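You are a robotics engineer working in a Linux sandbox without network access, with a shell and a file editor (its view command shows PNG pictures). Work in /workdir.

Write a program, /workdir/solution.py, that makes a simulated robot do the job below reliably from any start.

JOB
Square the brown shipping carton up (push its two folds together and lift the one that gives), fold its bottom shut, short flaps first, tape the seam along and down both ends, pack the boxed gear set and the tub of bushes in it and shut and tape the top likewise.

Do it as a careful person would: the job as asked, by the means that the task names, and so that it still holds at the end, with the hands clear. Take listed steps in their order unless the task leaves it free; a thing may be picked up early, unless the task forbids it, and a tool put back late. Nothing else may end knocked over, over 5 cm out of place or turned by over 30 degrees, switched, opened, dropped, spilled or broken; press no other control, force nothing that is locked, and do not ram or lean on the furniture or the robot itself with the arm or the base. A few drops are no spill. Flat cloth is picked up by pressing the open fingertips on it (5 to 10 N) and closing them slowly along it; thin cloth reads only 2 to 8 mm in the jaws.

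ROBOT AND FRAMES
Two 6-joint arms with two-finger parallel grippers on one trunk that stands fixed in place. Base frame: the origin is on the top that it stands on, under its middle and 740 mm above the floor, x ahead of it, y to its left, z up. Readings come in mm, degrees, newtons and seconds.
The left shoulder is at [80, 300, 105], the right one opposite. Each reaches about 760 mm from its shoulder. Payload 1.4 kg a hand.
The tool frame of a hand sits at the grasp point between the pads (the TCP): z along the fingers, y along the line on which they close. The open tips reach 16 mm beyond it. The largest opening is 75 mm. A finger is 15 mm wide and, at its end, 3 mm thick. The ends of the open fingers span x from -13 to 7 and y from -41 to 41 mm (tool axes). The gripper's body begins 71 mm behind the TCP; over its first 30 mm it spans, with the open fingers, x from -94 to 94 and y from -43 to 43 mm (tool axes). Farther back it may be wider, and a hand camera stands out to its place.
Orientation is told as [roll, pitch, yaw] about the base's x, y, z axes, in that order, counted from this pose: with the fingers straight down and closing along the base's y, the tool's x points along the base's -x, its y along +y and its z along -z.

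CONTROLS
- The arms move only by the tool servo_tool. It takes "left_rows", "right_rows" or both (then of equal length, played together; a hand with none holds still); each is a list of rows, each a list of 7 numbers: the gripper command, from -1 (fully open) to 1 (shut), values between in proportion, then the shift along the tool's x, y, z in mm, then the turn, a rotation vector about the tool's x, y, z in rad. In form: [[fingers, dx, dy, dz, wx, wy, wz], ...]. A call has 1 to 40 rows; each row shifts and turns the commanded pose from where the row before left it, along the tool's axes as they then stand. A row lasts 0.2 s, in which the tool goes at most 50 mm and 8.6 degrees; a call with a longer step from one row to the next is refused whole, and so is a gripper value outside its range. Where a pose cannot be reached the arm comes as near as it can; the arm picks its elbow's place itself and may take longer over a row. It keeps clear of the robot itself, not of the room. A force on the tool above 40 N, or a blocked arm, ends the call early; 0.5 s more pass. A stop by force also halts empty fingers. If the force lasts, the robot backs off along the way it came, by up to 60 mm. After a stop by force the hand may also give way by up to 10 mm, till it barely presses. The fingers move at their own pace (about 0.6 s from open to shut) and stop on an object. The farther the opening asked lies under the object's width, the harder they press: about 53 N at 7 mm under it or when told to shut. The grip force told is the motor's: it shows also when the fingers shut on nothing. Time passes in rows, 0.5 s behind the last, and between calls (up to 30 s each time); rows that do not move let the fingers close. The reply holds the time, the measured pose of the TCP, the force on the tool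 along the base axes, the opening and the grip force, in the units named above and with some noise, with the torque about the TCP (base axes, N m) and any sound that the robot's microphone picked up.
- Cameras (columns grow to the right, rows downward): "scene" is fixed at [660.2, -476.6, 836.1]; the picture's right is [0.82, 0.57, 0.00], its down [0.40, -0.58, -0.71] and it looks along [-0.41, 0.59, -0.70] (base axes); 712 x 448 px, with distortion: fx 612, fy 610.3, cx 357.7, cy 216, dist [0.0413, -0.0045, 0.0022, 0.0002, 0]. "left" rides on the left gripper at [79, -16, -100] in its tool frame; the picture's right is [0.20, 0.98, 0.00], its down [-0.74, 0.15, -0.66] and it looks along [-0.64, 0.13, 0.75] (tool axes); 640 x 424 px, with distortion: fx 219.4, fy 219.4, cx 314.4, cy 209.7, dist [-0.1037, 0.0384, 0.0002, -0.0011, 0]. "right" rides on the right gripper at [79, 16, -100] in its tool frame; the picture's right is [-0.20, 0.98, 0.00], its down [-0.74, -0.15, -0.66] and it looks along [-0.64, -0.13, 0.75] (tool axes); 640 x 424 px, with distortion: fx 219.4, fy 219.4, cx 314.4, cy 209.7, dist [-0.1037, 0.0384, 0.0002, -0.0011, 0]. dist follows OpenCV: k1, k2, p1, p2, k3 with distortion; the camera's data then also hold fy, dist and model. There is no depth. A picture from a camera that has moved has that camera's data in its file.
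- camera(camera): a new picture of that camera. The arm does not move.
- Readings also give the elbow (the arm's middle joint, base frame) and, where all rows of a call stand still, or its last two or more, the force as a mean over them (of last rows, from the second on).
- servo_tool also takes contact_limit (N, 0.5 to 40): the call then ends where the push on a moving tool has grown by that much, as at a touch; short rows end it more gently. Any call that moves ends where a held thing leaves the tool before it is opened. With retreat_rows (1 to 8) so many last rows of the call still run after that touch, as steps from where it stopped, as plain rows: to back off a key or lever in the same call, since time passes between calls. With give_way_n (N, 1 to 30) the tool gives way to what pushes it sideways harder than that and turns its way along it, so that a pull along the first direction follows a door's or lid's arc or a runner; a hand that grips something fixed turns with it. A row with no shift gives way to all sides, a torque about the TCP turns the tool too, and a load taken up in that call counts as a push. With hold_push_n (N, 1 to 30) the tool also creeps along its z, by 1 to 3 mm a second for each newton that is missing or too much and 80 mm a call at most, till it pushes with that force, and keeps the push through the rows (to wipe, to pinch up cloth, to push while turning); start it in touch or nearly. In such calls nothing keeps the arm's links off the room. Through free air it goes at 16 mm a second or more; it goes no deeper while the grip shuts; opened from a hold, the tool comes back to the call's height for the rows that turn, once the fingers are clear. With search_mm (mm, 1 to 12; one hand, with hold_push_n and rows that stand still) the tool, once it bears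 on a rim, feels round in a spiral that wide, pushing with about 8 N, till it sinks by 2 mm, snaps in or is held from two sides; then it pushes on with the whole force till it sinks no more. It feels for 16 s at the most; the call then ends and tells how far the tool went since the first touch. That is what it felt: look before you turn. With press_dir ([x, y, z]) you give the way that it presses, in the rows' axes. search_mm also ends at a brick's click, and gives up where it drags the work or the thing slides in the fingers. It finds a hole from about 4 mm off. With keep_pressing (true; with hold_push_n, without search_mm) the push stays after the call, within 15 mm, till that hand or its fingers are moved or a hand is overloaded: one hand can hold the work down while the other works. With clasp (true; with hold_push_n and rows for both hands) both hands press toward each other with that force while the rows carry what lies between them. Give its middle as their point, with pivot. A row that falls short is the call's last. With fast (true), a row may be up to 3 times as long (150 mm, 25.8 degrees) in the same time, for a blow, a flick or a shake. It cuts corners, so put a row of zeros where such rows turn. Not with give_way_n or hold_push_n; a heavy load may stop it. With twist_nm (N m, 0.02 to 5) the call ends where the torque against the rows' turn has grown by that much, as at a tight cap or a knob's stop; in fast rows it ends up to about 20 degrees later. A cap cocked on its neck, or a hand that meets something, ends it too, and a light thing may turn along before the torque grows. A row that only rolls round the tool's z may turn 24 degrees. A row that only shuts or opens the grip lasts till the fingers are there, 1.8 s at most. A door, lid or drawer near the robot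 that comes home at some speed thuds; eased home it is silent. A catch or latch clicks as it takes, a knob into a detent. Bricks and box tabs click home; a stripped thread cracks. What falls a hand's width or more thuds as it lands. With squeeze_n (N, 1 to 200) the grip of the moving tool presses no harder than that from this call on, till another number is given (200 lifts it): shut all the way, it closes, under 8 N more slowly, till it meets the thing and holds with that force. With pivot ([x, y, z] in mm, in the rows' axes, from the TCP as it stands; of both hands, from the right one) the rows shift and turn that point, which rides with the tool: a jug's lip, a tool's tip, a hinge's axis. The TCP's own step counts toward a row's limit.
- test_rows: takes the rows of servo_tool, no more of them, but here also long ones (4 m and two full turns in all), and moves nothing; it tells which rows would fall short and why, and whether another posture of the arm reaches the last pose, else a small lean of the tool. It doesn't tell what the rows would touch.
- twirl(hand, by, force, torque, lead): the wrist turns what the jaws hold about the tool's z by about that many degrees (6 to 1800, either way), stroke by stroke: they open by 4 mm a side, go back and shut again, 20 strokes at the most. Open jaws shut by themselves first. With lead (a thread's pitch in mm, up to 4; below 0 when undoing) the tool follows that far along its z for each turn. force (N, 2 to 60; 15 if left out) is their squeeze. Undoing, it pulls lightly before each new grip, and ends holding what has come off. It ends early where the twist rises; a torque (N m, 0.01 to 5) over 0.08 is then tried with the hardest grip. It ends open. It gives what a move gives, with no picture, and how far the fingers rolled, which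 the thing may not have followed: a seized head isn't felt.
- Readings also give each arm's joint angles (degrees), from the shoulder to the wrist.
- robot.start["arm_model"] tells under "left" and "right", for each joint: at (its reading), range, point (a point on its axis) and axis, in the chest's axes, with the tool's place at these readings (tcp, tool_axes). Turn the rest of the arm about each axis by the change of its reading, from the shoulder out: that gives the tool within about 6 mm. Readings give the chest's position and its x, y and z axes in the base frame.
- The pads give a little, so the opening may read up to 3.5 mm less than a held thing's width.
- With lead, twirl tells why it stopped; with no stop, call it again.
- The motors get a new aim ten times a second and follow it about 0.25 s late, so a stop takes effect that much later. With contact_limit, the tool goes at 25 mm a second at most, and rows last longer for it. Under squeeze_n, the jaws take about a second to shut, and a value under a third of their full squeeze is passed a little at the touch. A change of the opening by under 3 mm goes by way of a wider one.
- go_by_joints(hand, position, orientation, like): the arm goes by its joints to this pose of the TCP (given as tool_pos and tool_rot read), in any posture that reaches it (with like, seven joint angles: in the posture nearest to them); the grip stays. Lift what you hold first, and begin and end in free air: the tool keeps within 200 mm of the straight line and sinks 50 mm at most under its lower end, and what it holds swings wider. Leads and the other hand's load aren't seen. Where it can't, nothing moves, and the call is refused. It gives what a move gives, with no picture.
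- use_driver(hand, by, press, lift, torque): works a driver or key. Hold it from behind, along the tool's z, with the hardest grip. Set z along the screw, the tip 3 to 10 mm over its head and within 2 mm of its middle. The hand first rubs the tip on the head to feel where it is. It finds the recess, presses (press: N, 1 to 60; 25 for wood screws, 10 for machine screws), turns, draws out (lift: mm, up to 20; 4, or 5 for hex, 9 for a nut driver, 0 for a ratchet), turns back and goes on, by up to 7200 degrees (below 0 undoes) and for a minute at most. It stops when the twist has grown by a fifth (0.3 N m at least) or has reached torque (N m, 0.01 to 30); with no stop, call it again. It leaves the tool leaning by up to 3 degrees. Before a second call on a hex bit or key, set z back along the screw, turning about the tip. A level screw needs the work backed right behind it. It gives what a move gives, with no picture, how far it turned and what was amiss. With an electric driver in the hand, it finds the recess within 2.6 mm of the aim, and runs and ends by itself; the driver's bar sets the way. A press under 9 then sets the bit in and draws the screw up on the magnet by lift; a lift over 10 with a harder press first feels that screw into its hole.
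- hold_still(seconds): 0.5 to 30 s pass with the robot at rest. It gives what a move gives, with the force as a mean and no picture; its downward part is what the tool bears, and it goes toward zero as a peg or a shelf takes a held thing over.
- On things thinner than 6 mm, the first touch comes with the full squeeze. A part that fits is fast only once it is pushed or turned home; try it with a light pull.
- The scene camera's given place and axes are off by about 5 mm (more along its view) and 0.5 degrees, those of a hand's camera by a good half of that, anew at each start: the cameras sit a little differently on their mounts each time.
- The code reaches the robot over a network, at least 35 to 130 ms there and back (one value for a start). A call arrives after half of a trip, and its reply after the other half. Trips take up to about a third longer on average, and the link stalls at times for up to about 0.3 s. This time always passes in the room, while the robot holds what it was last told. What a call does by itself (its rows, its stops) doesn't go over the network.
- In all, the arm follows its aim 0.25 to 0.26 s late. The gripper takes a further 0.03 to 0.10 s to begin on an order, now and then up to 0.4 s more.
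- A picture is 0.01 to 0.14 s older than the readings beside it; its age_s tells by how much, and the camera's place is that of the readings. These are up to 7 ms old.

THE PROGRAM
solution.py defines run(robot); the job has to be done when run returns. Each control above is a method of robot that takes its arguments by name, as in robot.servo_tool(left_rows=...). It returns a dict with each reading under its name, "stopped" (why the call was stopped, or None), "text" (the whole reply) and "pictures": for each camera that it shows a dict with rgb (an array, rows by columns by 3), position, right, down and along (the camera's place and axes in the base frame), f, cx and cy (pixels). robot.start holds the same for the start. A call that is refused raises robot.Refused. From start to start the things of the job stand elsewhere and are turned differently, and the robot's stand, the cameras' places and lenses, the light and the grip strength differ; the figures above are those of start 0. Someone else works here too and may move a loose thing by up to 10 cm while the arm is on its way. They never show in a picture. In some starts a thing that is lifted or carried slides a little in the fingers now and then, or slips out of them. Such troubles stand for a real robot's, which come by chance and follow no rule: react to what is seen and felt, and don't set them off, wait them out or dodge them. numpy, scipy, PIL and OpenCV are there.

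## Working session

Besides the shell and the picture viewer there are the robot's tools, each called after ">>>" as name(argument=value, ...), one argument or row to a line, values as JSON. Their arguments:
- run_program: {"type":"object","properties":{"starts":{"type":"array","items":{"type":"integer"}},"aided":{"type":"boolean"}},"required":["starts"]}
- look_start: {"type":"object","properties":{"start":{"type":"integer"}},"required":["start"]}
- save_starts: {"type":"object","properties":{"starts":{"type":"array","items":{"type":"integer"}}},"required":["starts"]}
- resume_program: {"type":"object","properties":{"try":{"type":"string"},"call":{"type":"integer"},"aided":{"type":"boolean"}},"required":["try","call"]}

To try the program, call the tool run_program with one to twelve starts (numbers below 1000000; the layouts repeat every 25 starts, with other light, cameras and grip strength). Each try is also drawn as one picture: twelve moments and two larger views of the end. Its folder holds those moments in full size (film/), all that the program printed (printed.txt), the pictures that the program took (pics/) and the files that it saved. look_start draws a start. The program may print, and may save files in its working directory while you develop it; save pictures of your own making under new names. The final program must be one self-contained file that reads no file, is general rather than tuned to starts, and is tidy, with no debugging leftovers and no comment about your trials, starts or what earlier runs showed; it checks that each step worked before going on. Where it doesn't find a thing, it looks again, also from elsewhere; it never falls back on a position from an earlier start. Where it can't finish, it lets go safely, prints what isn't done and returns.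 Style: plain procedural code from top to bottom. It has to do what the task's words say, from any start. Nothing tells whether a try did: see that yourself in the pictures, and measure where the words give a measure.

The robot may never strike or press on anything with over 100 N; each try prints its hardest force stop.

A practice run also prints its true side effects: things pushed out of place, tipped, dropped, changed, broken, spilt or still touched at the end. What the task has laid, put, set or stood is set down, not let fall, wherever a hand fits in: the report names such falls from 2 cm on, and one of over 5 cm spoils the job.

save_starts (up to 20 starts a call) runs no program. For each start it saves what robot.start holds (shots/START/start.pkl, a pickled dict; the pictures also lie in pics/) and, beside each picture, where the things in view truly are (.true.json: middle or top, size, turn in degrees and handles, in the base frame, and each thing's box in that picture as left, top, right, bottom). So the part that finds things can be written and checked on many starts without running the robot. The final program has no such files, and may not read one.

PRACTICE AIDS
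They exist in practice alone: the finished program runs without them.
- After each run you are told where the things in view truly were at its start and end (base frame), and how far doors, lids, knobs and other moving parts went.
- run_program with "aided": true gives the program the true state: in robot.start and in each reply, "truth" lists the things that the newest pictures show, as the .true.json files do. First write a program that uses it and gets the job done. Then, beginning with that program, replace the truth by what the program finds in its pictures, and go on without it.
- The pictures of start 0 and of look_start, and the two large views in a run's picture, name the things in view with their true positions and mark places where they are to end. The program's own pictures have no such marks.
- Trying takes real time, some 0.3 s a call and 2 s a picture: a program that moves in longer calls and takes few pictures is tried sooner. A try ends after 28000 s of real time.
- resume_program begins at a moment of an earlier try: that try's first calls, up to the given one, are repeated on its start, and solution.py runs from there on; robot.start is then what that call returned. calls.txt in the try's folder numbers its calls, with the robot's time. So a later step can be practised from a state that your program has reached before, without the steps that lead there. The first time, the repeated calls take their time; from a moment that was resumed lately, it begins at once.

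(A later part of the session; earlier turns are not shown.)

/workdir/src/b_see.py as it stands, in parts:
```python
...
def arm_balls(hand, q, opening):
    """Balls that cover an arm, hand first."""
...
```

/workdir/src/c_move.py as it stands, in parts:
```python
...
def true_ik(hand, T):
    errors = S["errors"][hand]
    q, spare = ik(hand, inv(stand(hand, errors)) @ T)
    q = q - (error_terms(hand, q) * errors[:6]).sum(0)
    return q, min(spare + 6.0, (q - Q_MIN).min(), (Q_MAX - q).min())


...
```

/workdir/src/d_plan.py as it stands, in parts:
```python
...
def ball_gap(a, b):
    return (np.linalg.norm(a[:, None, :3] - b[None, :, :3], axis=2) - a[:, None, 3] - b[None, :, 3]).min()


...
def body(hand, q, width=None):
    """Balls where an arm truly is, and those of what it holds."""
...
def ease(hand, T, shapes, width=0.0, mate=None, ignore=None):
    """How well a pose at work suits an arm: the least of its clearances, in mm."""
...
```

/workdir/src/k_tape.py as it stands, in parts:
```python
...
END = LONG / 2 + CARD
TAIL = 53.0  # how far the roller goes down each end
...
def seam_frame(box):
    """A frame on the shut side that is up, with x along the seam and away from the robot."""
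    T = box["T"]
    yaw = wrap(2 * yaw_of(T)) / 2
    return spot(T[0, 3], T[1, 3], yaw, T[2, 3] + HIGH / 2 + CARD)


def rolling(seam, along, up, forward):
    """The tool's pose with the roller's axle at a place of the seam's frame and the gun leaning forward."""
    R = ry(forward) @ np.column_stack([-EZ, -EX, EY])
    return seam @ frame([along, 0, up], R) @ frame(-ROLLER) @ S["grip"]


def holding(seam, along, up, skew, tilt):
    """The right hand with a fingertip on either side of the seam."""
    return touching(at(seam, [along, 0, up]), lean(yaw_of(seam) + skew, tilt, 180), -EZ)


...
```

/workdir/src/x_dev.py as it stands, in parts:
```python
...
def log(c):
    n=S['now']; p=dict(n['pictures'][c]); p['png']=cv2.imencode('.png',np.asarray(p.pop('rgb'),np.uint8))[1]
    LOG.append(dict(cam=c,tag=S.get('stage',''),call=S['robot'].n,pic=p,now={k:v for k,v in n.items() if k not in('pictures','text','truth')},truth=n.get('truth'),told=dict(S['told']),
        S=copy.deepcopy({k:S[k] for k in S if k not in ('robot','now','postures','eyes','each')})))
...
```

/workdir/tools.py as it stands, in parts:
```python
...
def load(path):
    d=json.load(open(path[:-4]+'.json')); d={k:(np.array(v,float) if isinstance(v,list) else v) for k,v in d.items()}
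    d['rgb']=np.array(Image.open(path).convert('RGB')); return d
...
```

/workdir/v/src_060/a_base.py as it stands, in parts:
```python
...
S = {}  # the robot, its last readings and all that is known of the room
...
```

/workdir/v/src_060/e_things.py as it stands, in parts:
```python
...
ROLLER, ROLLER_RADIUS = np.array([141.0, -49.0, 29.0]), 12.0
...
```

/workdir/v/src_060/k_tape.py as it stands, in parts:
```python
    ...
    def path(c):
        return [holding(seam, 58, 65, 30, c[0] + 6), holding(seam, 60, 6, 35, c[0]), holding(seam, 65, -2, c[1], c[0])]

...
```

```bash
cd /workdir && cat src/j_fold.py src/k_tape.py
```

```text
# ---------------------------------------------------------------- folding flaps

SETTING = 15  # seconds that a crease takes to set; it then springs back by two fifths


def bent(box, flaps, angle):
    angles = box["flaps"].copy()
    angles[list(flaps)] = angle
    return carton(box["T"], box["angle"], angles)


def flaps_on_top(pair):
    """For each hand, the upper flap of that one of these two walls which is on its side."""
    return {h: k + 4 * (S["box"]["T"][2, 2] < 0) for h, k in facing_walls(S["box"], pair).items()}


def plan_folds(flaps, end, choices, fade=0.0):
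    """For each hand, a function that gives its pose and its push at an angle of its flap."""
    box, reach = S["box"], 54.0
    angles = np.linspace(0, end, 4)
    shapes = [carton_blocks(bent(box, flaps.values(), a)) for a in angles]

    def pressing(hand, choice, angle, off=0.0):
        (skew, tilt, roll), k = choice, flaps[hand]
        F, inward = flap_frame(box, k, angle), flap_frame(box, k, 0)[:3, 1]
        azimuth = atan2(inward[1], inward[0]) + SIDE[hand] * skew * (1 - fade * angle / end)
        R = lean(azimuth, max(tilt - 0.22 * max(angle - 20, 0), 28), -SIDE[hand] * roll)
        torque = np.interp(angle - box["flaps"][k], [0, 25, 90], [0, 1.1, 1.4]) * (WIDE if k % 4 < 2 else LONG)
        return touching(at(F, [0, -CARD - off, reach]), R, F[:3, 1]), torque / reach * F[:3, 1]

    plans, busy = {}, [h for h in HANDS if h not in flaps]
    mates = [body(h, S["aim"][h])[0] for h in busy] * len(angles)
    for h in flaps:
        best = easiest(h, choices, lambda c: [pressing(h, c, a, 16 * (a == 0))[0] for a in angles], shapes, mates=mates, enough=24)
        plans[h] = partial(pressing, h, best)
        mates = [body(h, true_ik(h, plans[h](a)[0])[0], 0.0)[0] for a in angles]
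    return plans


def meet_flaps(plans, angle=0.0):
    use_fingertips({h: 0.0 for h in plans})
    for h, plan in plans.items():
        travel(h, plan(angle, 20)[0], margin=14)
    settle(*plans, within=3.0)
    straight({h: plan(angle)[0] for h, plan in plans.items()}, 8)


def bend_flaps(plans, start, end, step=5.0, down=0.0, brace=None):
    """Push the flaps from one angle to another, and at last so many newtons down; False if one of them does not give.

    A bracing hand stays where it is and pushes back.
    """
    angles = np.linspace(start, end, int(abs(end - start) / step) + 2)[1:]
    more = np.linspace(0, down * EZ, len(angles))
    paths = {h: [plan(a)[0] for a in angles] for h, plan in plans.items()}
    pushes = {h: [plan(a)[1] for a in angles] - more for h, plan in plans.items()}
    if brace:
        paths[brace] = [aim(brace)] * len(angles)
        pushes[brace] = S["push"][brace][2] * EZ - pushes[OTHER[brace]] * [0.5, 0.5, 0]
    through(paths, pushes)
    lags = [(at(aim(h), TIP) - tip(h)) @ unit(pushes[h][-1] - 0.01 * EZ) for h in plans]
    say('bend', end, np.round(lags)); tell()  #D
    return sum(lags) < 8 + 5 * len(lags)


def leave_flaps(plans, start, rest):
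    angles = np.linspace(start, rest, int((start - rest) / 10) + 2)
    through({h: [plan(a)[0] for a in angles] + [plan(rest, off)[0] for off in (12, 25)] for h, plan in plans.items()},
            {h: [f * S["push"][h][:3] for f in np.r_[np.linspace(1, 0, len(angles)) ** 2, 0, 0]] for h in plans})


def fold_short(end):
    """Fold both short flaps in, far past level and long enough for the creases to set."""
    flaps = flaps_on_top((0, 1))
    start = np.clip(S["box"]["flaps"][list(flaps.values())].min(), 0, 80)
    plans = plan_folds(flaps, end, leans((0, 15, -15, 30, 45, -30), (60, 52, 45), (180, 150, -150)), 0.65)
    meet_flaps(plans, start)
    bend_flaps(plans, start, end)
    wait(SETTING)
    leave_flaps(plans, end, 72)
    note_carton(bent(S["box"], flaps.values(), 0.6 * end))


def trap_short_flaps():
    """Hold both short flaps down with the left hand till the right hand has turned its long flap over them.

    Short flaps that stand a little open would jam the long ones. The right hand
    bears on the flap's rim, since a push on its face would slide the carton away.
    """
    seam, k = seam_frame(S["box"]), flaps_on_top((2, 3))["right"]
    F, spread = flap_frame(S["box"], k, 0), lean(yaw_of(seam) - 90, 20, 180)

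    def toppling(angle, off=0.0):
        R = lean(atan2(F[1, 1], F[0, 1]) - 15, np.interp(angle, [30, 85], [74, 54]), 90)
        point = at(F @ frame(R=rx(-angle)), [0, -CARD, FLAP]) + 22 * R[:, 2] + (off + 8) * EZ
        inward, down = (np.interp(angle, [0, 6, 22, 50], forces) for forces in ([0, 1, 2.5, 0.5], [0, 10, 10, 7]))
        return tip_at(point, R), inward * F[:3, 1] - down * EZ

    above, start = reaching("left", tip_at(at(seam, [0, 24, 95]), spread)), max(S["box"]["flaps"][k], 0)
    use_fingertips({"left": 75.0})
    make_room("left", above)
    travel("left", above, margin=12)
    straight({"left": tip_at(at(seam, [0, 22, 32]), spread)}, 10)
    settle("left")
    straight({"left": tip_at(at(seam, [0, 22, -12]), spread)}, 5, {"left": -3 * EZ})
    meet_flaps({"right": toppling}, start)
    gives = bend_flaps({"right": toppling}, start, 46, 2.0)
    straight({"left": above}, 12, {"left": NO_PUSH})
    if not gives:
        return leave_flaps({"right": toppling}, 40, 0)
    bend_flaps({"right": toppling}, 46, 86, 3.0)
    wait(SETTING)
    leave_flaps({"right": toppling}, 86, 50)
    note_carton(bent(bent(S["box"], flaps_on_top((0, 1)).values(), 87), [k], 50))


def fold_long():
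    """Fold both long flaps over the short ones: together if they stand alike, or else the lower one first."""
    flaps = flaps_on_top((2, 3))
    starts = {h: np.clip(S["box"]["flaps"][k], 0, 60) for h, k in flaps.items()}
    first, second = sorted(HANDS, key=starts.get, reverse=True)
    choices = leans((0, 15, 30, 45, 60, -15), (60, 52, 68), (60, 90, 30, 180, 135))
    held, brace, half = {}, None, starts[second] + 30
    if starts[first] > starts[second] + 25:
        held, brace = plan_folds({first: flaps[first]}, 92, choices), first
        meet_flaps(held, starts[first])
        bend_flaps(held, starts[first], 92, down=7.0)
        note_carton(bent(S["box"], [flaps[first]], 90))
    plans = plan_folds({h: k for h, k in flaps.items() if h != brace}, 92, choices)
    meet_flaps(plans, starts[second])
    if not bend_flaps(plans, starts[second], half + 10, brace=brace):
        leave_flaps(plans, half, starts[second])
        return leave_flaps(held, 92, 45) if held else None
    bend_flaps(plans, half + 10, 92, brace=brace)
    wait(SETTING)
    leave_flaps({**held, **plans}, 92, 45)
    note_carton(bent(bent(S["box"], flaps.values(), 52), flaps_on_top((0, 1)).values(), 90))


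# ---------------------------------------------------------------- taping

GUN_WEIGHT, GUN_MIDDLE = 4.5, np.array([15.0, -3.0, 29.0])
END = LONG / 2 + CARD
TAIL = 53.0  # how far the roller goes down each end
PRESS, PULL, HOLD = 6.3, 1.8, 13.0  # newtons on the roller, to unwind the tape, and under the hand that holds the carton


def seam_frame(box):
    """A frame on the shut side that is up, with x along the seam and away from the robot."""
    T = box["T"]
    yaw = wrap(2 * yaw_of(T)) / 2
    return spot(T[0, 3], T[1, 3], yaw, T[2, 3] + HIGH / 2 + CARD)


def rolling(seam, along, up, forward):
    """The tool's pose with the roller's axle at a place of the seam's frame and the gun leaning forward."""
    R = ry(forward) @ np.column_stack([-EZ, -EX, EY])
    return seam @ frame([along, 0, up], R) @ frame(-ROLLER) @ S["grip"]


def holding(seam, along, up, skew, tilt):
    """The right hand with a fingertip on either side of the seam."""
    return touching(at(seam, [along, 0, up]), lean(yaw_of(seam) + skew, tilt, 180), -EZ)


def hold_flaps():
    """Press both long flaps flat with the open fingers of the right hand near the seam's far end, and see where that leaves the carton."""
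    seam, flaps = seam_frame(S["box"]), loose_flaps(S["box"])
    use_fingertips({"right": 75.0})
    travel("right", holding(seam, 62, 65, 42, 44), margin=10)
    settle("right", within=2.5)
    straight({"right": holding(seam, 64, 6, 42, 40)}, 8, {"right": -2 * EZ})
    straight({"right": holding(seam, 65, -2, 43, 40)}, 5, {"right": -9 * EZ})
    box, share = fit_shut(shaded(take("scene", "right"), gun_blocks()), bent(S["box"], flaps, 90))
    judge(box, share)  #D
    far, angle = apart(box["T"], S["box"]["T"])
    if share > 0.45 and (far > 22 or angle > 9):
        raise Trouble("the carton has slid away under the hand")
    note_carton(bent(box if share > 0.45 else S["box"], flaps, 90))


def lift_holder():
    """Lift the right hand straight up, since flaps that no tape holds spring after it."""
    straight({"right": aim("right")}, pushes={"right": NO_PUSH}, least=2)
    straight({"right": reaching("right", shifted(aim("right"), 65 * EZ))}, 9)
    travel("right", HOME, margin=14)


def gun_blocks():
    return [block(tool("left") @ inv(S["grip"]), [-154, -63, 0], [154, 63, 58])]


def bring_gun():
    """Hang the gun before the carton's near end, by way of the air over the carton."""
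    seam = seam_frame(S["box"])
    make_room("left", rolling(seam, -END, 100, 8))
    travel("left", rolling(seam, -40, 105, 12), margin=25, pace=0.7)
    straight({"left": rolling(seam, -END - ROLLER_RADIUS - 28, 100, 8)}, 14)
    straight({"left": rolling(seam, -END - ROLLER_RADIUS - 24, -TAIL, 4)}, 16)


def measure_grip():
    """See with the other hand's camera how the gun hangs in the fingers, and where the carton stands."""
    G = tool("left") @ inv(S["grip"])
    watch("right", np.vstack([at(G, GUN_BALLS[:, :3]), carton_points(S["box"])[::9]]), 35, 130)
    check_hold("left")
    views = take("scene", "right")
    if not see_grip("left", views + take("left")):
        raise Trouble("the gun has slid in the fingers")
    box, share = fit_carton(shaded(views, gun_blocks()), S["box"], 110)
    judge(box, share)  #D
    if share > 0.55 and apart(box["T"], S["box"]["T"])[0] > 20:
        raise Trouble("the carton has been moved")


def roll(along, up, forward, push, step=4.0, least=1, hold=None):
    """Take the roller to a place of the seam's frame with a push (along, up); gives what is heard on the way."""
    seam = S["seam"]
    goals, pushes = {"left": rolling(seam @ frame(-S["drift"] * EY), along, up, forward)}, {"left": seam[:3, [0, 2]] @ push}
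    if hold is not None:
        goals["right"], pushes["right"] = aim("right"), seam[:3, [0, 2]] @ hold
    before, way = len(S["heard"]), np.linalg.norm(roller()[[0, 2]] - [along, up])
    straight(goals, step, pushes, least)
    S["drift"] = np.clip(S["drift"] + np.interp(way, [6, 30], [0.15, 0.7]) * roller()[1], -10, 10)
    say('roll', round(along), up, forward, roller().round(0), felt_push("left"), S["heard"][before:])  #D
    return S["heard"][before:]


def roller():
    return at(inv(S["seam"]), tip("left"))


def tape_near_end():
    """Stick the tape's end to the near wall and roll it up and over the edge; False if no tape comes off."""
    r, wall = ROLLER_RADIUS, -END - ROLLER_RADIUS
    for aside in (0, 9, -18, 27, -36):
        S["seam"] = S["seam"] @ frame(aside * EY)
        roll(wall - 16, -TAIL, 3, (0, 0), 6)
        settle("left", within=2.5)
        S["drift"] = 0.0
        roll(wall, -TAIL, 3, (0.7, 0))
        roll(wall, -TAIL, 3, (PRESS, 0), least=4, hold=(-0.4 * PRESS, -HOLD))
        S["seam"] = S["seam"] @ frame((roller()[0] - wall - 4) * EX)
        if "rip" in roll(wall + 2, -9, 3, (PRESS, PULL / 2), 5):
            break
        roll(wall - 16, -12, 3, (0, 0), least=4, hold=(0, -9))
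    else:
        return False
    S["heard"] = S["heard"].rpartition("rip")[2]
    tell()  #D
    roll(wall + 2, 3, 3, (1, 0.5), least=3, hold=(0, -9))
    for up in (11, 16, 21):
        roll(wall + 2, r + up, 3, (0.4, 0))
        if roller()[2] > r + 2:
            break
    for ahead in (15, 20, 25, 30):
        roll(ahead - END, r + up - 4, 3, (0.4, 0))
        if roller()[0] > 10 - END:
            break
    roll(ahead - END, r, 3, (0.4, -PRESS), least=5)
    return "snap" not in S["heard"]


def roll_top(stops):
    """Roll along the top to these places in turn; False if the tape tears or does not come off."""
    for along in stops:
        forward, was = np.interp(along, [-90, 0, 60, 94], [3, 25, 40, 48]), roller()[0]
        for aside in (0, 9, -18, 27):
            if aside:
                S["seam"] = S["seam"] @ frame(aside * EY)
                roll(along, ROLLER_RADIUS + 8, forward, (0, 0), least=3)
                roll(was, ROLLER_RADIUS + 8, forward, (0, 0), 6)
                roll(was, ROLLER_RADIUS, forward, (0, -PRESS - 1), least=4)
            if "rip" in roll(along, ROLLER_RADIUS, forward, (PULL, -PRESS - 1), 5):
                break
        else:
            return False
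        if "snap" in S["heard"]:
            return False
    return True


def tape_along():
    """Roll the tape along the seam, and set the right hand on it behind the gun; False if that fails."""
    seam = seam_frame(S["box"])
    if not roll_top((-55, -17, 22, 60)):
        return False
    mates = [np.vstack(body("left", S["aim"]["left"]))] * 2
    choice = easiest("right", [(s, t) for s in (45, 30, 60) for t in (35, 45, 25)],
                     lambda c: [holding(seam, -55, up, *c) for up in (25, 0)], [None] * 2, 75.0, mates)
    travel("right", holding(seam, -55, 25, *choice), margin=14)
    straight({"right": holding(seam, -55, -2, *choice)}, 6)
    straight({"right": aim("right")}, pushes={"right": -HOLD * EZ}, least=3)
    roll(END - 15, ROLLER_RADIUS, 48, (PULL, -PRESS), 5)
    return True


def tape_far_end():
    """Roll the tape over the far edge and down the wall, and tip the blade into it; False if it ends too high."""
    r, wall = ROLLER_RADIUS, END + ROLLER_RADIUS
    roll(END - 1, r, 48, (PULL, -PRESS), 3)
    # The gun catches on the edge unless the roller goes round it well clear of the wall.
    for out in (15, 20, 26, 32):
        if roller()[0] < wall + 8 and roller()[2] > -14:
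            roll(wall + out - 3, 6, 51, (PULL, 0), least=3)
        roll(wall + out, -5 - out, 52, (0.5, 0), least=3)
        if roller()[2] < -15:
            roll(wall, -5 - out, 52, (-0.7, -0.5))
            roll(wall, -5 - out, 52, (-PRESS, -0.7), least=4, hold=(0.4 * PRESS, -HOLD))
            before = S["heard"]
            heard = roll(wall, -TAIL - 2, 52, (-PRESS, -PULL), least=2)
            if roller()[2] < 15 - TAIL:
                break
    else:
        raise Trouble("the roller does not get down the far end")
    whole = "rip" in heard.partition("snap")[0] and "snap" not in before
    tell()  #D
    for forward in (42, 35, 28, 20):
        if "snap" in roll(wall, -TAIL, forward, (-PRESS, -0.7), 6):
            break
    roll(wall + 8, -TAIL, forward, (0, 0), least=4, hold=(0, -6))
    roll(wall + 25, 20 - TAIL, 45, (0, 0), 8)
    return whole


def tape_seam():
    """Lay one strip up the near end, along the seam and down the far end; True if it is whole."""
    S.update(heard="", seam=seam_frame(S["box"]), drift=0.0)
    whole = tape_near_end()
    lift_holder()
    if whole and tape_along():
        whole = tape_far_end()
        lift_holder()
        return whole
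    roll(roller()[0], 80, np.interp(roller()[0], [-80, 60], [8, 40]), (0, 0), 10)
    return False


def tape_seen(views, face, places, least):
    """Whether a face looks more orange at these places of its x axis than on both sides of them."""
    points = at(face, lattice(places, [-54, -5, 5, 54], 0)).reshape(-1, 4, 3)
    most = np.full(len(points), np.nan)
    for view in views:
        orange = sample(colours(view), project(view, points))[..., 0]
        steps = orange[:, 1:3].min(1) - np.maximum(orange[:, [0, 3]].max(1), S["tint"][view["camera"]][0] + 0.8)
        most = np.fmax(most, np.where(seen(view, points).all(1), steps, np.nan))
    say('tape', (most * 100).round())  #D
    return (most > least).sum() > 0.85 * max(np.isfinite(most).sum(), 0.6 * len(most))


def is_taped(shut, whole):
    """Look at the tape along the seam, and at its far end unless that was heard and felt to be whole."""
    for hand in HANDS:
        watch(hand, carton_points(shut)[::3], 45, 130)
    views = take("scene", *HANDS)
    shut = fit_shut(views, shut)[0]
    judge(shut, 0)  #D
    if not tape_seen(views, seam_frame(shut), np.arange(-96, 97, 12), 0.2):
        return False
    end = seam_frame(note_carton(shut)) @ frame(END * EX, ry(90))
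    if whole and not S.get('far'):
        return True
    watch("left", at(end, border(25, 54, 0) + 25 * EX), 20, front=end[:3, 2])
    return tape_seen(take("left"), end, np.arange(18, 39, 4), 0.11)
```

```bash
cd /workdir && cat src/m_pack.py dry.py dry.sh t38.py
```

```text
# ---------------------------------------------------------------- picking up and setting down

HOVER = 65 * EZ
GRIP_WIDTHS = {"gear set": (30, 60), "tub": (30, 60), "gun": (15, 30)}
FLOOR = 2 * CARD


def good_grip(offset, tilt):
    return frame([offset, 0, 28], lean(0, tilt, 180))


def grips(name, for_work=False):
    """Tool poses in a thing's frame: those to pack or to tape with, or all that do to move it."""
    if name == "gun":
        return [GUN_GRIP @ frame(R=ry(-4) @ rz(spin)) for spin in ((0,) if for_work else (0, 180))]
    spins = range(0, 360, 180 if name == "gear set" else 30)
    offset = 23 if for_work and name == "gear set" else 0
    return [frame(R=rz(spin)) @ good_grip(offset, tilt) for tilt in ((38,) if for_work else (8, 30, 19, 42)) for spin in spins]


def thing_balls(name):
    if name == "gun":
        return GUN_BALLS
    reach = GOODS[name][0] / 2 - 27
    return np.array([[x, 0, 24, 33] for x in (-reach, 0, reach)])


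def in_hand(hand, name, grip):
    """Note that the hand holds a thing; grip is the tool's pose in the thing's frame."""
    balls = thing_balls(name)
    S["things"].pop(name, None)
    S["holds"][hand], S["grip"] = name, grip
    S["held"][hand] = np.column_stack([at(inv(grip), balls[:, :3]), balls[:, 3]])
    if name == "gun":
        S["load"][hand], S["tip"][hand] = (GUN_WEIGHT, at(inv(grip), GUN_MIDDLE)), at(inv(grip), ROLLER)


def empty(hand):
    S["holds"][hand], S["held"][hand], S["load"][hand] = None, np.zeros((0, 4)), (0.0, np.zeros(3))
    S["tip"][hand], S["push"][hand] = np.zeros(3), np.zeros(6)


def grip_ease(hand, T, name=None):
    """How well an arm gets down to a pose, at the thing of that name."""
    poses = (T, shifted(T, HOVER))
    if min(ik(hand, P)[1] for P in poses) < -2:
        return -99.0
    low, high = (ease(hand, P, S["things"]["carton"], 60.0 if name == "gun" else 75.0, ignore=name) for P in poses)
    return min(low.min(), high[0] + 10, high[1:].min(), 28.0)


def best_grip(hand, name, T, choices):
    """That one of the grips which suits the hand best for the thing at T, and its ease."""
    scores = [grip_ease(hand, T @ grip, name) - 0.05 * k - 0.02 * abs(ik(hand, T @ grip)[0][5]) for k, grip in enumerate(choices)]
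    return choices[int(np.argmax(scores))], max(scores)


def make_room(hand, T):
    """Take the other hand away if it is near where this one is to go."""
    other, there = OTHER[hand], np.vstack(body(hand, true_ik(hand, T)[0]))
    if ball_gap(there, body(other, S["aim"][other])[0][:FIXED]) < 50:
        travel(other, HOME + [25 * SIDE[other], -20, 15, 0, 0, 0], margin=14)


def holds_on(hand):
    name = S["holds"][hand]
    say('hold', name, opening(hand))  #D
    return GRIP_WIDTHS[name][0] < opening(hand) < GRIP_WIDTHS[name][1]


def check_hold(hand):
    if not holds_on(hand):
        raise Trouble("the %s has slipped out of the fingers" % S["holds"][hand])


def release(hand, name):
    jaws({hand: 60.0 if name == "gun" else 75.0}, squeeze_n=200)
    empty(hand)


def see_grip(hand, views):
    """Note how the gun hangs in the fingers, where it may have slid or sagged; True if it is still held well."""
    G, pivot = tool(hand) @ inv(S["first grip"]), frame(S["first grip"][:3, 3])
    views = shaded(views, S["things"]["carton"])

    def hanging(x):
        return G @ pivot @ nudge(x) @ inv(pivot)

    slips = lattice(np.arange(-16, 29, 4), np.arange(-40, 5, 4), np.arange(-3, 31, 3))
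    poses = [hanging([along, 0, out, 0, sag, 0]) for along, out, sag in slips]
    scores = sum(weight * evidence(views, kinds, np.array([at(T, points) for T in poses])).mean(1)
                 for kinds, weight, points in LOOKS["held gun"]) - 0.002 * np.linalg.norm(slips, axis=1)
    G = poses[scores.argmax()]
    x, share = fit(views, lambda x: outline("gun", hanging(x)), "red orange card", [6, 1.5, 4, 1, 4, 1], (8, 5, 4))
    in_hand(hand, "gun", inv(hanging(x)) @ tool(hand))
    say('grip', slips[scores.argmax()], scores.max().round(2), x, round(share, 2), S["grip"][:3, 3], atan2(S["grip"][0, 2], -S["grip"][2, 2]).round(1)); gun(hand)  #D
    return S["grip"][2, 3] < 33 and abs(S["grip"][0, 2]) < sin(13)


def hover_over(hand, name, choices):
    """Bring the open hand over a thing and look at it from there, till it lies as expected; gives the grip."""
    for _ in range(4):
        grip = best_grip(hand, name, S[name], choices)[0]
        make_room(hand, S[name] @ grip)
        travel(hand, shifted(S[name] @ grip, HOVER), margin=16)
        settle(hand)
        was, yaws = S[name], [0] if name == "tub" else yaw_of(S[name]) + np.arange(-40, 41, 4)
        now = find(shaded(take(hand, "scene"), S["things"]["carton"]), name, was[:2, 3], (110, 110), yaws)
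        far, angle = apart(was, seek(name) if now is None else note(name, now))
        if far < 14 and angle < 8:
            return grip
    raise Trouble("the %s does not stay where it is seen" % name)


def pick(hand, name, choices):
    """Grip a thing from above and lift it; grip it anew if it is missed or slips."""
    for _ in range(4):
        release(hand, name)
        grip = S["first grip"] = hover_over(hand, name, choices)
        T = S[name] @ grip
        straight({hand: shifted(T, 34 * EZ)}, 10)
        settle(hand)
        straight({hand: T}, 8)
        if tool(hand)[2, 3] > T[2, 3] + 15:
            say('came down on it')  #D
            straight({hand: shifted(T, HOVER)}, 10)
            continue
        jaws({hand: 0.0}, squeeze_n=200 if name == "gun" else 35)
        in_hand(hand, name, grip)
        straight({hand: shifted(T, HOVER)}, 10)
        if not holds_on(hand):
            note(name, S[name])
        elif name != "gun" or see_grip(hand, take(hand, "scene")):
            return
        else:
            set_down(hand, S[name])
    release(hand, name)
    raise Trouble("the %s does not stay in the fingers" % name)


def set_down(hand, place):
    """Lower what the hand holds over a place on the table, and let go."""
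    name, T = S["holds"][hand], place @ S["grip"]
    straight({hand: shifted(T, 8 * EZ)}, 10)
    check_hold(hand)
    straight({hand: shifted(T, -4 * EZ)}, 3)
    weight, S["tip"][hand] = S["load"][hand]
    if weight:
        straight({hand: shifted(T, -EZ)}, 3, {hand: -weight * EZ}, least=4)
    release(hand, name)
    straight({hand: shifted(T, HOVER)}, 14)
    note(name, place)


def put(hand, place):
    """Carry what the hand holds to a place on the table and set it down."""
    make_room(hand, place @ S["grip"])
    travel(hand, shifted(place @ S["grip"], HOVER), margin=22, pace=0.7)
    settle(hand, within=3.0)
    check_hold(hand)
    if S["holds"][hand] == "gun":
        see_grip(hand, take(hand, "scene"))
    set_down(hand, place)


def spare_room(name, spots, yaw, keep_out):
    """How far a thing that is laid at these spots keeps from all else; less than 20 at the table's edge and in the boxes."""
    balls = thing_balls(name)
    feet = [block(frame(foot(h)), [-45, -105, -105], [45, 105, 100]) for h in HANDS]
    blocks = POLE + feet + [b for other, thing in S["things"].items() if other != name for b in thing]
    laid = np.tile(np.column_stack([balls[:, :3] @ rz(yaw).T * [1, 1, 0.3], balls[:, 3]]), (len(spots), 1, 1))
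    laid[..., :3] += spots[:, None]
    gaps, clear = (block_gaps(laid.reshape(-1, 4), near).reshape(len(spots), -1).min(1) for near in (blocks, keep_out + feet))
    return np.min([gaps - 3, 2 * clear + 20, 2 * (inside_table(laid[..., :3]) - laid[..., 3]).min(1) + 10], axis=0)


def free_places(name, hands, keep_out):
    """Places for a thing that are clear of all else, those handiest for these hands first."""
    spots, found = lattice(np.arange(0, 580, 20), np.arange(-700, 701, 20), 0), []
    for yaw in range(0, 360, {"gun": 15, "gear set": 30, "tub": 45}[name]):
        gaps, held = spare_room(name, spots, yaw, keep_out), spots + rz(yaw) @ grips(name)[0][:3, 3]
        cost = np.max([np.abs(np.linalg.norm((held - foot(h))[:, :2], axis=1) - 320) for h in hands], axis=0)
        found += [(cost[k] - 3 * min(gaps[k], 55), *spots[k, :2], yaw) for k in np.flatnonzero(gaps > 8)]
    return [spot(*place) for _, *place in sorted(found)]


def place_for(name, hand, grip, taker, wanted, keep_out):
    """How handy the best free place is where this hand can set the thing down for the taker, and that place."""
    def better(best, place):
        score = spare_room(name, place[None, :3, 3], yaw_of(place), keep_out)[0]
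        for h, choices in ((hand, [grip]), (taker, wanted)):
            score = min(score, best_grip(h, name, place, choices)[1]) if score > best[0] else score
        return (score, place) if score > best[0] else best

    best = (-40.0, S[name])
    near = (p for p in free_places(name, {hand, taker}, keep_out)
            if ik(hand, p @ grip)[1] > 4 and any(ik(taker, p @ g)[1] > 4 for g in wanted))
    for place, _ in zip(near, range(250)):
        best = better(best, place)
        if best[0] > 20:
            return best
    for spread in np.geomspace(25, 2, 250):
        best = better(best, best[1] @ spot(*spread * RANDOM.normal(size=3) * [1, 1, 0.6]))
    return best


def best_move(taker, name, wanted, keep_out):
    """The handiest way to move a thing for the taker: its ease, the hand, its grip and the new place."""
    best = (-99.0, None, None, None)
    for hand in (taker, OTHER[taker]):
        for choices in [[g] for g in grips(name)] if name == "gun" else [grips(name)]:
            grip, easy = best_grip(hand, name, S[name], choices)
            if easy + 6 > max(best[0], 0) and best[0] < 16:
                score, place = place_for(name, hand, grip, taker, wanted, keep_out)
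                best = max(best, (min(score, easy + 6), hand, grip, place), key=lambda move: move[0])
    return best


def hand_to(taker, name, wanted, keep_out):
    """Move a thing, from hand to hand if need be, till it lies clear of the boxes and the taker can take one of these grips."""
    def handiness():
        balls = np.column_stack([at(S[name], thing_balls(name)[:, :3]), thing_balls(name)[:, 3]])
        return -99 if keep_out and block_gaps(balls, keep_out).min() < -18 else best_grip(taker, name, S[name], wanted)[1]

    for enough in (12 if keep_out else 2, 2, 2):
        if handiness() > enough:
            return
        score, hand, grip, place = best_move(taker, name, wanted, keep_out)
        if score < 9 and name != "gun" and best_grip(taker, name, S[name], grips(name))[1] < 0:
            score, hand, grip, place = best_move(taker, name, grips(name), [])
        if score < max(handiness(), 0):
            break
        say('move', name, hand, place[:2, 3], round(yaw_of(place)), round(score))  #D
        pick(hand, name, [grip] if name == "gun" else grips(name))
        put(hand, place if name == "gun" else on_table(place @ grip @ inv(S["grip"])))
    if handiness() < -4:
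        raise NoWay("there is no free place for the %s" % name)


def fetch(hand, name, wanted):
    hand_to(hand, name, wanted, [])
    pick(hand, name, wanted)


# ---------------------------------------------------------------- packing

def reaching(hand, T):
    """The pose, leaned away from the shoulder as far as the wrist needs to bend and to clear the carton."""
    axis, middle = unit(np.cross(T[:3, 3] - foot(hand), EZ)), T[:3, 3] + 50 * EZ
    for angle in np.radians(np.arange(0, 46, 2)):
        P = frame(middle, turn(axis * angle)) @ frame(-middle) @ T
        q, spare = true_ik(hand, P)
        if spare > 5 and block_gaps(body(hand, q)[0][HAND_BALLS:FIXED], S["things"]["carton"]).min() > 0:
            break
    return P


def lower_in(hand, name, end):
    """Set one of the goods down at one end of the open carton."""
    def inside(x, z):
        seam = seam_frame(S["box"])
        return reaching(hand, spot(*seam[:2, 3], yaw_of(seam) + end, FLOOR) @ frame([x, 0, z]) @ good_grip(0, 38))

    way = [(48, 205), (52, 153), (62, 135), (62, 85), (56, 50)]
    observe(hands=[OTHER[hand]])
    make_room(hand, inside(*way[0]))
    travel(hand, inside(*way[0]), margin=20, pace=0.7)
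    settle(hand, within=2.5)
    check_hold(hand)
    for point in way[1:] + [(56, 8)]:
        straight({hand: inside(*point)}, 9)
    show(hand)  #D
    straight({hand: inside(56, -3)}, 3)
    show(hand); tell()  #D
    jaws({hand: 70.0})
    empty(hand)
    for point in way[::-1]:
        straight({hand: inside(*point)}, 14)


def is_packed(hand, name, end):
    """Look into the carton for the colour of one of the goods: first at its own end, then all over."""
    seam = seam_frame(S["box"])
    points = at(spot(*seam[:2, 3], yaw_of(seam) + end), lattice(np.arange(95, -96, -5), np.arange(-60, 61, 5), FLOOR + GOODS[name][2]))
    make_room(hand, tip_at(points.mean(0) + 220 * EZ, lean(-45 * SIDE[hand], 30, 0)))
    for part in (points[:500:13], points[::23], points[-500::13]):
        watch(hand, part, 82)
        area = 25 * (evidence(shaded(take(hand), S["things"]["carton"]), "cool" if name == "tub" else "paper", points) > 0.3).sum()
        say('packed', name, area)  #D
        if area > (400 if name == "tub" else 1200):
            return True
    return False


def pack(name, end):
    hand = S["packer"][name]
    if name not in S["fetched"] or not is_packed(hand, name, end):
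        fetch(hand, name, grips(name, True))
        S["fetched"].append(name)
        lower_in(hand, name, end)
        if not is_packed(hand, name, end):
            raise Trouble("the %s is not seen in the carton" % name)
    S["things"].pop(name, None)
# dry.py "layouts" seed : kinematic dry run of the whole job
from t14 import *
import traceback
np.set_printoptions(precision=0)
rng=np.random.default_rng(int(sys.argv[2]) if len(sys.argv)>2 else 0)
W={}
def caller():
    st=[f.name for f in traceback.extract_stack() if f.name not in ('send_','follow','through','straight','caller','flag','roll','<lambda>','jaws','settle')]
    return st[-1] if st[-1] not in ('travel','bend_flaps','leave_flaps','meet_flaps','clasp') else st[-2]+'.'+st[-1][:4]
def flag(kind,v,lim):
    if v<lim: k=(S['stage'],caller(),kind); W[k]=min(W.get(k,99),round(v))
def send_(told,**o):
    n=max(map(len,told.values()))
    for i in list(range(0,n,2))+[n-1]:
        q={h:(told[h][min(i,len(told[h])-1)] if h in told else S['told'][h]) for h in HANDS}
        B={h:arm_balls(h,np.array(q[h]),S['jaws'][h]) for h in HANDS}
        flag('arms',ball_gap(B['left'],B['right']),3)
        for h in told:
            flag('own'+h[0],own_gap(B[h]),-2); b=body(h,np.array(q[h]))[0][:FIXED]
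            flag('pole'+h[0],block_gaps(b,POLE).min(),2)
            for nm,t in S['things'].items():
                if nm!='carton' and caller() not in ('pick','release','set_down'): flag(nm[:4]+h[0],block_gaps(b,t).min(),0)
    for h in told: S['told'][h]=np.array(told[h][-1])
    S['heard']+='rip'
lib.send=send_; lib.joints=lambda h:S['aim'].get(h,HOME); lib.opening=lambda h:S['jaws'][h]; lib.wait=lambda s:0; lib.anchor=lambda h:0
lib.tool=lambda h:aim(h)
lib.take=lambda *c:[]; lib.holds_on=lambda h:True; lib.tape_seen=lambda *a:True; lib.evidence=lambda v,k,p:np.ones(len(p))
for n in 'say show tell judge onwalls gun'.split(): setattr(lib,n,lambda *a:0)
lib.find=lambda v,n,*a:S[n]@spot(*rng.normal(size=3)*[3,3,1.5*(n!='tub')])
def noisy(b,s=1): return varied(b,np.r_[rng.normal(size=4)*[4,4,1.5,1.5*(b['angle']>10)]*s,np.zeros(8)]),0.9
lib.fit_carton=lambda v,b,s:noisy(b); lib.fit_shut=lambda v,b:noisy(b,.5)
def see_(h,v): in_hand(h,'gun',shifted(S['first grip'],rng.normal(size=3)*[3,0,3])@frame(R=ry(rng.normal()*3))); return True
lib.see_grip=see_
pw=lib.part_walls
def pw_(*a): pw(*a); return True
lib.part_walls=pw_
if __name__=='__main__':
  for k in eval(sys.argv[1]):
    layout(k); W.clear(); t=time.time(); msg=''
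    for i,(name,step) in list(enumerate(STEPS))[1:]:
        S['stage']=i
        try: step()
        except Trouble as e: msg=f'FAIL {i} {e} '+'>'.join(f.name for f in traceback.extract_tb(sys.exc_info()[2])[1:]); break
    print(k,'t',round(time.time()-t),msg,' '.join(f'{s}:{c}:{n}={v}' for (s,c,n),v in W.items()),flush=True)
export OMP_NUM_THREADS=1 OPENBLAS_NUM_THREADS=1; (python3 dry.py "list($1)[::2]" $2 > v/o1.txt 2>&1 &  python3 dry.py "list($1)[1::2]" $2 > v/o2.txt 2>&1; wait); cat v/o1.txt v/o2.txt | sort -s -n -k1,1 | cut -c1-${3:-420}
from dry import *
def gaps(q,w):
    B={h:arm_balls(h,np.array(q[h]),w[h]) for h in HANDS}
    a,b=B['left'],B['right']; D=np.linalg.norm(a[:,None,:3]-b[None,:,:3],axis=2)-a[:,None,3]-b[None,:,3]
    i,j=np.unravel_index(D.argmin(),D.shape); held=S['held']['left'].copy(); held[:,:3]=at(fk('left',q['left']),held[:,:3])
    return round(D.min()),int(i),int(j),round(ball_gap(held,b))
rec=[]
def s2(told,**o):
    send_(told); rec.append(gaps(S['told'],{'left':22,'right':75}))
for run in sorted(glob.glob('runs/08[47]_start*')):
    if not os.path.exists(run+'/state_4.pkl'): continue
    L=pickle.load(open(run+'/log.pkl','rb'))
    for e in L:
        if e['cam']=='right' and e['S']['holds']['left']=='gun' and e['S']['push']['right'][2]<-5:
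            S.update(copy.deepcopy(e['S'])); rec.clear(); lib.send=s2
            S.update(heard="", seam=seam_frame(S["box"]), drift=0.0); tape_near_end()
            print(run[5:],e['tag'],S['seam'][:3,3],rec[3],min(rec),min(r[3] for r in rec))
```

```bash
cd /workdir && grep -h "out of reach\|would meet" runs/08*/out.txt | cut -c1-520 | head -20; sed -n '/^def arm_balls/,/^$/p' src/e_things.py; grep -n "BALLS =" src/*.py | cut -c1-400; grep -n "mates\|mate=" src/[f-i]_*.py
```

```text
  ! 95 ["left hand out of reach, approached as far as the arm can: row 2 (row 2: the arm would meet the robot's body; short by 4.0 mm and 0.0 degrees)"]
EXC Trouble('the robot stopped short (out of reach)') attempt:2465 > square:2335 > drag_flat:1348 > straight:393 > through:2570 > through:385 > follow:377 > send:361
  ! 114 ["left hand out of reach, approached as far as the arm can: row 3 (row 3: the arm would meet the robot's body; short by 7.0 mm and 0.0 degrees)"]
EXC Trouble('the robot stopped short (out of reach)') attempt:2465 > square:2335 > drag_flat:1348 > straight:393 > through:2570 > through:385 > follow:377 > send:361
  ! 134 ["left hand out of reach, approached as far as the arm can: row 2 (row 2: the arm would meet the robot's body; short by 3.0 mm and 0.0 degrees)"]
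EXC Trouble('the robot stopped short (out of reach)') attempt:2465 > square:2335 > drag_flat:1348 > straight:393 > through:2570 > through:385 > follow:377 > send:361
  ! 393 ["left hand out of reach, approached as far as the arm can: row 1 (row 1: the arm would meet the robot's body; short by 4.0 mm and 0.0 degrees)"]
EXC Trouble('the robot stopped short (out of reach)') attempt:2465 > pack:2278 > pick:2129 > straight:393 > through:2570 > through:385 > follow:377 > send:361
  ! 413 ["left hand out of reach, approached as far as the arm can: row 3 (row 3: the arm would meet the robot's body; short by 15.0 mm and 1.0 degrees)"]
EXC Trouble('the robot stopped short (out of reach)') attempt:2465 > pack:2278 > pick:2129 > straight:393 > through:2570 > through:385 > follow:377 > send:361
  ! 430 ["left hand out of reach, approached as far as the arm can: row 1 (row 1: the arm would meet the robot's body; short by 4.0 mm and 0.0 degrees)"]
EXC Trouble('the robot stopped short (out of reach)') attempt:2465 > pack:2278 > pick:2129 > straight:393 > through:2570 > through:385 > follow:377 > send:361
  ! 218 ["left hand out of reach, approached as far as the arm can: row 15 (row 15: the arm would meet the robot's body; short by 6.0 mm and 3.0 degrees)"]
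EXC Trouble('the robot stopped short (out of reach)') attempt:2465 > fold_bottom:2389 > fold_shut:2372 > true_up:1618 > clasp:1545 > travel:569 > follow:377 > send:361
  ! 230 ["left hand out of reach, approached as far as the arm can: row 12 (row 12: the arm would meet the robot's body; short by 5.0 mm and 3.0 degrees)"]
EXC Trouble('the robot stopped short (out of reach)') attempt:2465 > fold_bottom:2389 > fold_shut:2372 > true_up:1618 > clasp:1545 > travel:569 > follow:377 > send:361
  ! 242 ["left hand out of reach, approached as far as the arm can: row 12 (row 12: the arm would meet the robot's body; short by 6.0 mm and 3.0 degrees)"]
EXC Trouble('the robot stopped short (out of reach)') attempt:2465 > fold_bottom:2389 > fold_shut:2372 > true_up:1618 > clasp:1545 > travel:569 > follow:377 > send:361
left hand would fall short: row 17, 18, 19, 20, 21, 22, 23, 24, 25, 26, 27, 28, 29, 30, 31, 32, 33, 34, 35, 36, 37, 38, 39 (row 17: the arm would meet the other arm; short by 6.0 mm and 1.0 degrees; another posture of the arm reaches the last pose)
  ! 250 ['left hand out of reach, approached as far as the arm can: row 8 (row 8: the arm would meet the other arm; short by 4.0 mm and 0.0 degrees)']
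src/b_see.py:4:FINGER_BALLS = np.array([[0, 1.5, 12, 4], [-3, 3, 0, 7], [-2, 6, -15, 9], [-16, 5, -13, 8], [-2, 10, -32, 12],
src/b_see.py:7:PALM_BALLS = np.array([[-22, 22, -82, 24], [-22, -22, -82, 24], [-66, 22, -84, 26], [-66, -22, -84, 26],
src/d_plan.py:5:HAND_BALLS = 2 * len(FINGER_BALLS) + len(PALM_BALLS)
src/e_things.py:11:GUN_BALLS = np.array([[141, -49, 16, 14], [141, -49, 42, 14], [115, -25, 14, 16], [115, -25, 44, 16], [90, -15, 29, 30],
```

```bash
cd /workdir && cat > t39.py <<'E'
from dry import *
n=0
for run in sorted(glob.glob('runs/08[47]_start*')):
    if not os.path.exists(run+'/state_4.pkl'): continue
    L=pickle.load(open(run+'/log.pkl','rb'))
    for e in L:
        if e['cam']=='right' and e['S']['holds']['left']=='gun' and e['S']['push']['right'][2]<-5:
            S.update(copy.deepcopy(e['S'])); seam=seam_frame(S["box"])
            r=ROLLER_RADIUS
            qs=[true_ik('left',rolling(seam,*p))[0] for p in ((-END-r,-TAIL,3),(-END-r,r+16,3),(25-END,r+10,3))]
            out=[]
            for c in [(43,40),(43,48),(52,40),(52,48),(60,44),(43,55),(52,55)]:
                T=holding(seam,65,-2,*c); q=true_ik('right',T)[0]
                g=np.min([ease('right',T,None,75.,np.vstack(body('left',p))) for p in qs],axis=0)
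                rd=min(ball_gap(arm_balls('right',q,75.),arm_balls('left',p,22.)) for p in qs)
                out.append('%3d %3d %3d|'%(g[:4].min(),g[4]-4,rd))
            print(run[10:],e['tag'],seam[:2,3],''.join(out))
E
python3 t39.py
```

```text
tart26 4 [249.  88.]  59  19  22| 89  16  16| 49  27  30| 78  32  30| 51  38  41|114  18  25|104  33  36|
tart26 9 [248.  91.]  91  24  21|119  15  16| 81  32  34|108  31  29| 82  41  44|103  16  25|103  31  36|
tart26 9 [248.  92.]  90  23  21|118  15  12| 81  32  34|108  31  27| 82  41  42|103  16  20|103  31  32|
tart28 4 [246.  95.]  65  20  20| 95  19  21| 55  29  27| 85  34  34| 57  39  40|120  21  34|103  36  44|
tart28 4 [246.  95.]  65  20  19| 95  19  19| 54  28  25| 84  33  32| 56  39  38|119  20  33|102  35  43|
tart28 9 [252.  88.] 101  29  22|119  20  21| 93  38  33|113  36  34| 95  47  43|101  22  35|101  37  45|
tart37 4 [245.  96.]  54  24  47| 85  20  53| 45  32  55| 75  35  66| 48  42  68|111  22  65|100  37  77|
tart42 4 [224. 114.]  57  22  27| 89  20  30| 47  30  35| 78  35  45| 50  40  48|115  20  41|103  35  53|
tart46 4 [246.  97.]  55  22  32| 86  20  39| 45  31  41| 76  35  53| 48  41  54|112  21  51|101  36  63|
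tart46 4 [247.  93.]  54  17  28| 84  18  37| 43  26  37| 73  31  48| 44  37  50|110  18  48| 98  33  60|
tart46 4 [247.  93.]  53  17  28| 84  17  37| 42  26  37| 72  30  49| 43  37  50|109  17  49| 97  33  61|
tart46 9 [252.  87.]  91  31  43|119  21  47| 83  40  52|111  36  61| 86  49  64|102  23  58|102  38  70|
tart46 9 [251.  86.]  91  28  36|119  20  42| 83  37  45|110  36  54| 85  48  57|102  22  53|102  37  65|
tart25 4 [246.  93.]  60  21  33| 90  17  38| 50  29  41| 80  33  51| 53  39  54|116  17  51|105  33  62|
tart25 9 [242.  93.]  96  31  42|118  21  45| 89  43  52|117  36  58| 93  51  64|100  22  57|100  37  69|
tart27 4 [250.  90.]  55  26  39| 86  21  42| 46  34  47| 76  35  56| 49  43  59|112  22  54|102  37  65|
tart27 9 [248.  94.]  85  28  36|114  18  40| 75  36  45|103  33  53| 76  44  56|103  17  50|102  33  62|
tart29 4 [246.  96.]  62  19  20| 93  17  22| 52  27  27| 82  32  35| 55  38  40|119  18  34|107  33  45|
tart29 9 [245.  95.]  99  29  23|103  20  24| 91  40  33|102  35  37| 95  49  45|103  23  37|102  37  48|
tart32 4 [250.  92.]  62  17  13| 92  15   8| 52  26  23| 82  30  21| 54  36  32|117  14  18|100  30  28|
tart33 4 [253.  87.]  61  20  28| 91  19  30| 50  29  36| 79  32  43| 52  39  48|116  19  43|100  35  53|
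tart33 4 [252.  89.]  61  20  28| 91  19  30| 50  29  36| 80  33  43| 52  39  48|116  19  44|100  35  54|
tart33 9 [250.  92.]  95  29  28|118  20  28| 85  38  38|110  36  42| 87  46  49|101  19  40|101  35  51|
tart40 4 [250.  92.]  60  18  25| 90  18  29| 50  27  32| 79  32  42| 52  37  45|116  19  42|105  34  53|
tart40 9 [253.  88.]  95  28  28|119  19  33| 87  37  36|114  35  46| 89  45  49|102  20  46|102  35  57|
tart42 4 [225. 114.]  58  22  28| 89  20  32| 47  30  37| 78  35  46| 50  41  49|116  20  42|103  36  54|
tart42 4 [224. 115.]  58  23  30| 90  21  33| 48  31  38| 79  36  47| 51  41  51|116  21  44|104  36  56|
```

```bash
cd /workdir && sed -n '247,256p' runs/087_start32/calls.txt | cut -c1-300; grep -n -B4 -A8 "! 250" runs/087_start32/out.txt | cut -c1-300; for r in $(grep -l "! 218 \[\"left hand out" runs/08*/out.txt); do d=$(dirname $r); echo $d; sed -n '216,221p' $d/calls.txt | cut -c1-200; done; for r in $(grep -l "! 95 \[\"left hand out" runs/08*/out.txt); do d=$(dirname $r); echo $d; sed -n '93,98p' $d/calls.txt | cut -c1-200; done
```

```text
247 559.5 s servo_tool
248 560.9 s servo_tool
249 562.4 s servo_tool
250 564.6 s servo_tool
251 565.5 s servo_tool
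252 566.8 s servo_tool
253 567.9 s servo_tool
254 569.8 s servo_tool
255 571.0 s servo_tool
256 571.9 s go_by_joints
88-   V 0.83 [252.  91. 121.] yaw 41 a 91 [90. 90. 90. 90. -2.  0.  3.  1.] | err [15. -1. -2.] 1.3 -0.6 [-3  0  3  6 -1  0  2  1]
89-roll -137 -53.0 3 [-136.    2.  -47.] [ 1.5 -1.7 -1.4] 
90-roll -121 -53.0 3 [-122.   -5.  -49.] [ 0.3  0.5 -0.7] 
91-roll -121 -53.0 3 [-117.   -3.  -52.] [2.6 5.2 0.7] heard: rip
92:  ! 250 ['left hand out of reach, approached as far as the arm can: row 8 (row 8: the arm would meet the other arm; short by 4.0 mm and 0.0 degrees)']
93-EXC Trouble('the robot stopped short (out of reach)') tape:2418 > tape_seam:1977 > tape_near_end:1891 > roll:1870 > straight:393 > through:2582 > through:385 > follow:377 > send:361
94-  ! 251 ['left hand out of reach, approached as far as the arm can: row 1 (row 1: the arm would meet the other arm; short by 33.0 mm and 8.0 degrees)']
95-EXC Trouble('the robot stopped short (out of reach)') attempt:2477 > let_go:2462 > back_off:2450 > follow:377 > send:361
96-ANCHOR left [ 0.9 -0.2 -1.4  1.7  3.7  6.3]
97-EXC Refused('it found no way there; nothing moved') attempt:2477 > tape:2414 > pick:2136 > hover_over:2122 > travel:560 > anchor:450 > f:2509 > call:67 > _answer:53
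98-EXC Refused('it found no way there; nothing moved') attempt:2477 > let_go:2462 > back_off:2456 > anchor:450 > f:2509 > call:67 > _answer:53
99-ANCHOR left [ 0.7 -0.2 -1.5  1.7  4.2  6.4]
100-  ! 257 ['left hand out of reach, approached as far as the arm can: row 2 (row 2: the arm would meet the other arm; short by 6.0 mm and 3.0 degrees)']
runs/084_start47
216 444.3 s camera
217 446.3 s servo_tool
218 449.9 s servo_tool
219 450.9 s servo_tool
220 452.7 s servo_tool
221 453.5 s go_by_joints
runs/084_start30
93 195.3 s servo_tool
94 198.3 s servo_tool
95 199.3 s servo_tool
96 200.3 s servo_tool
97 202.1 s servo_tool
98 202.9 s go_by_joints
```

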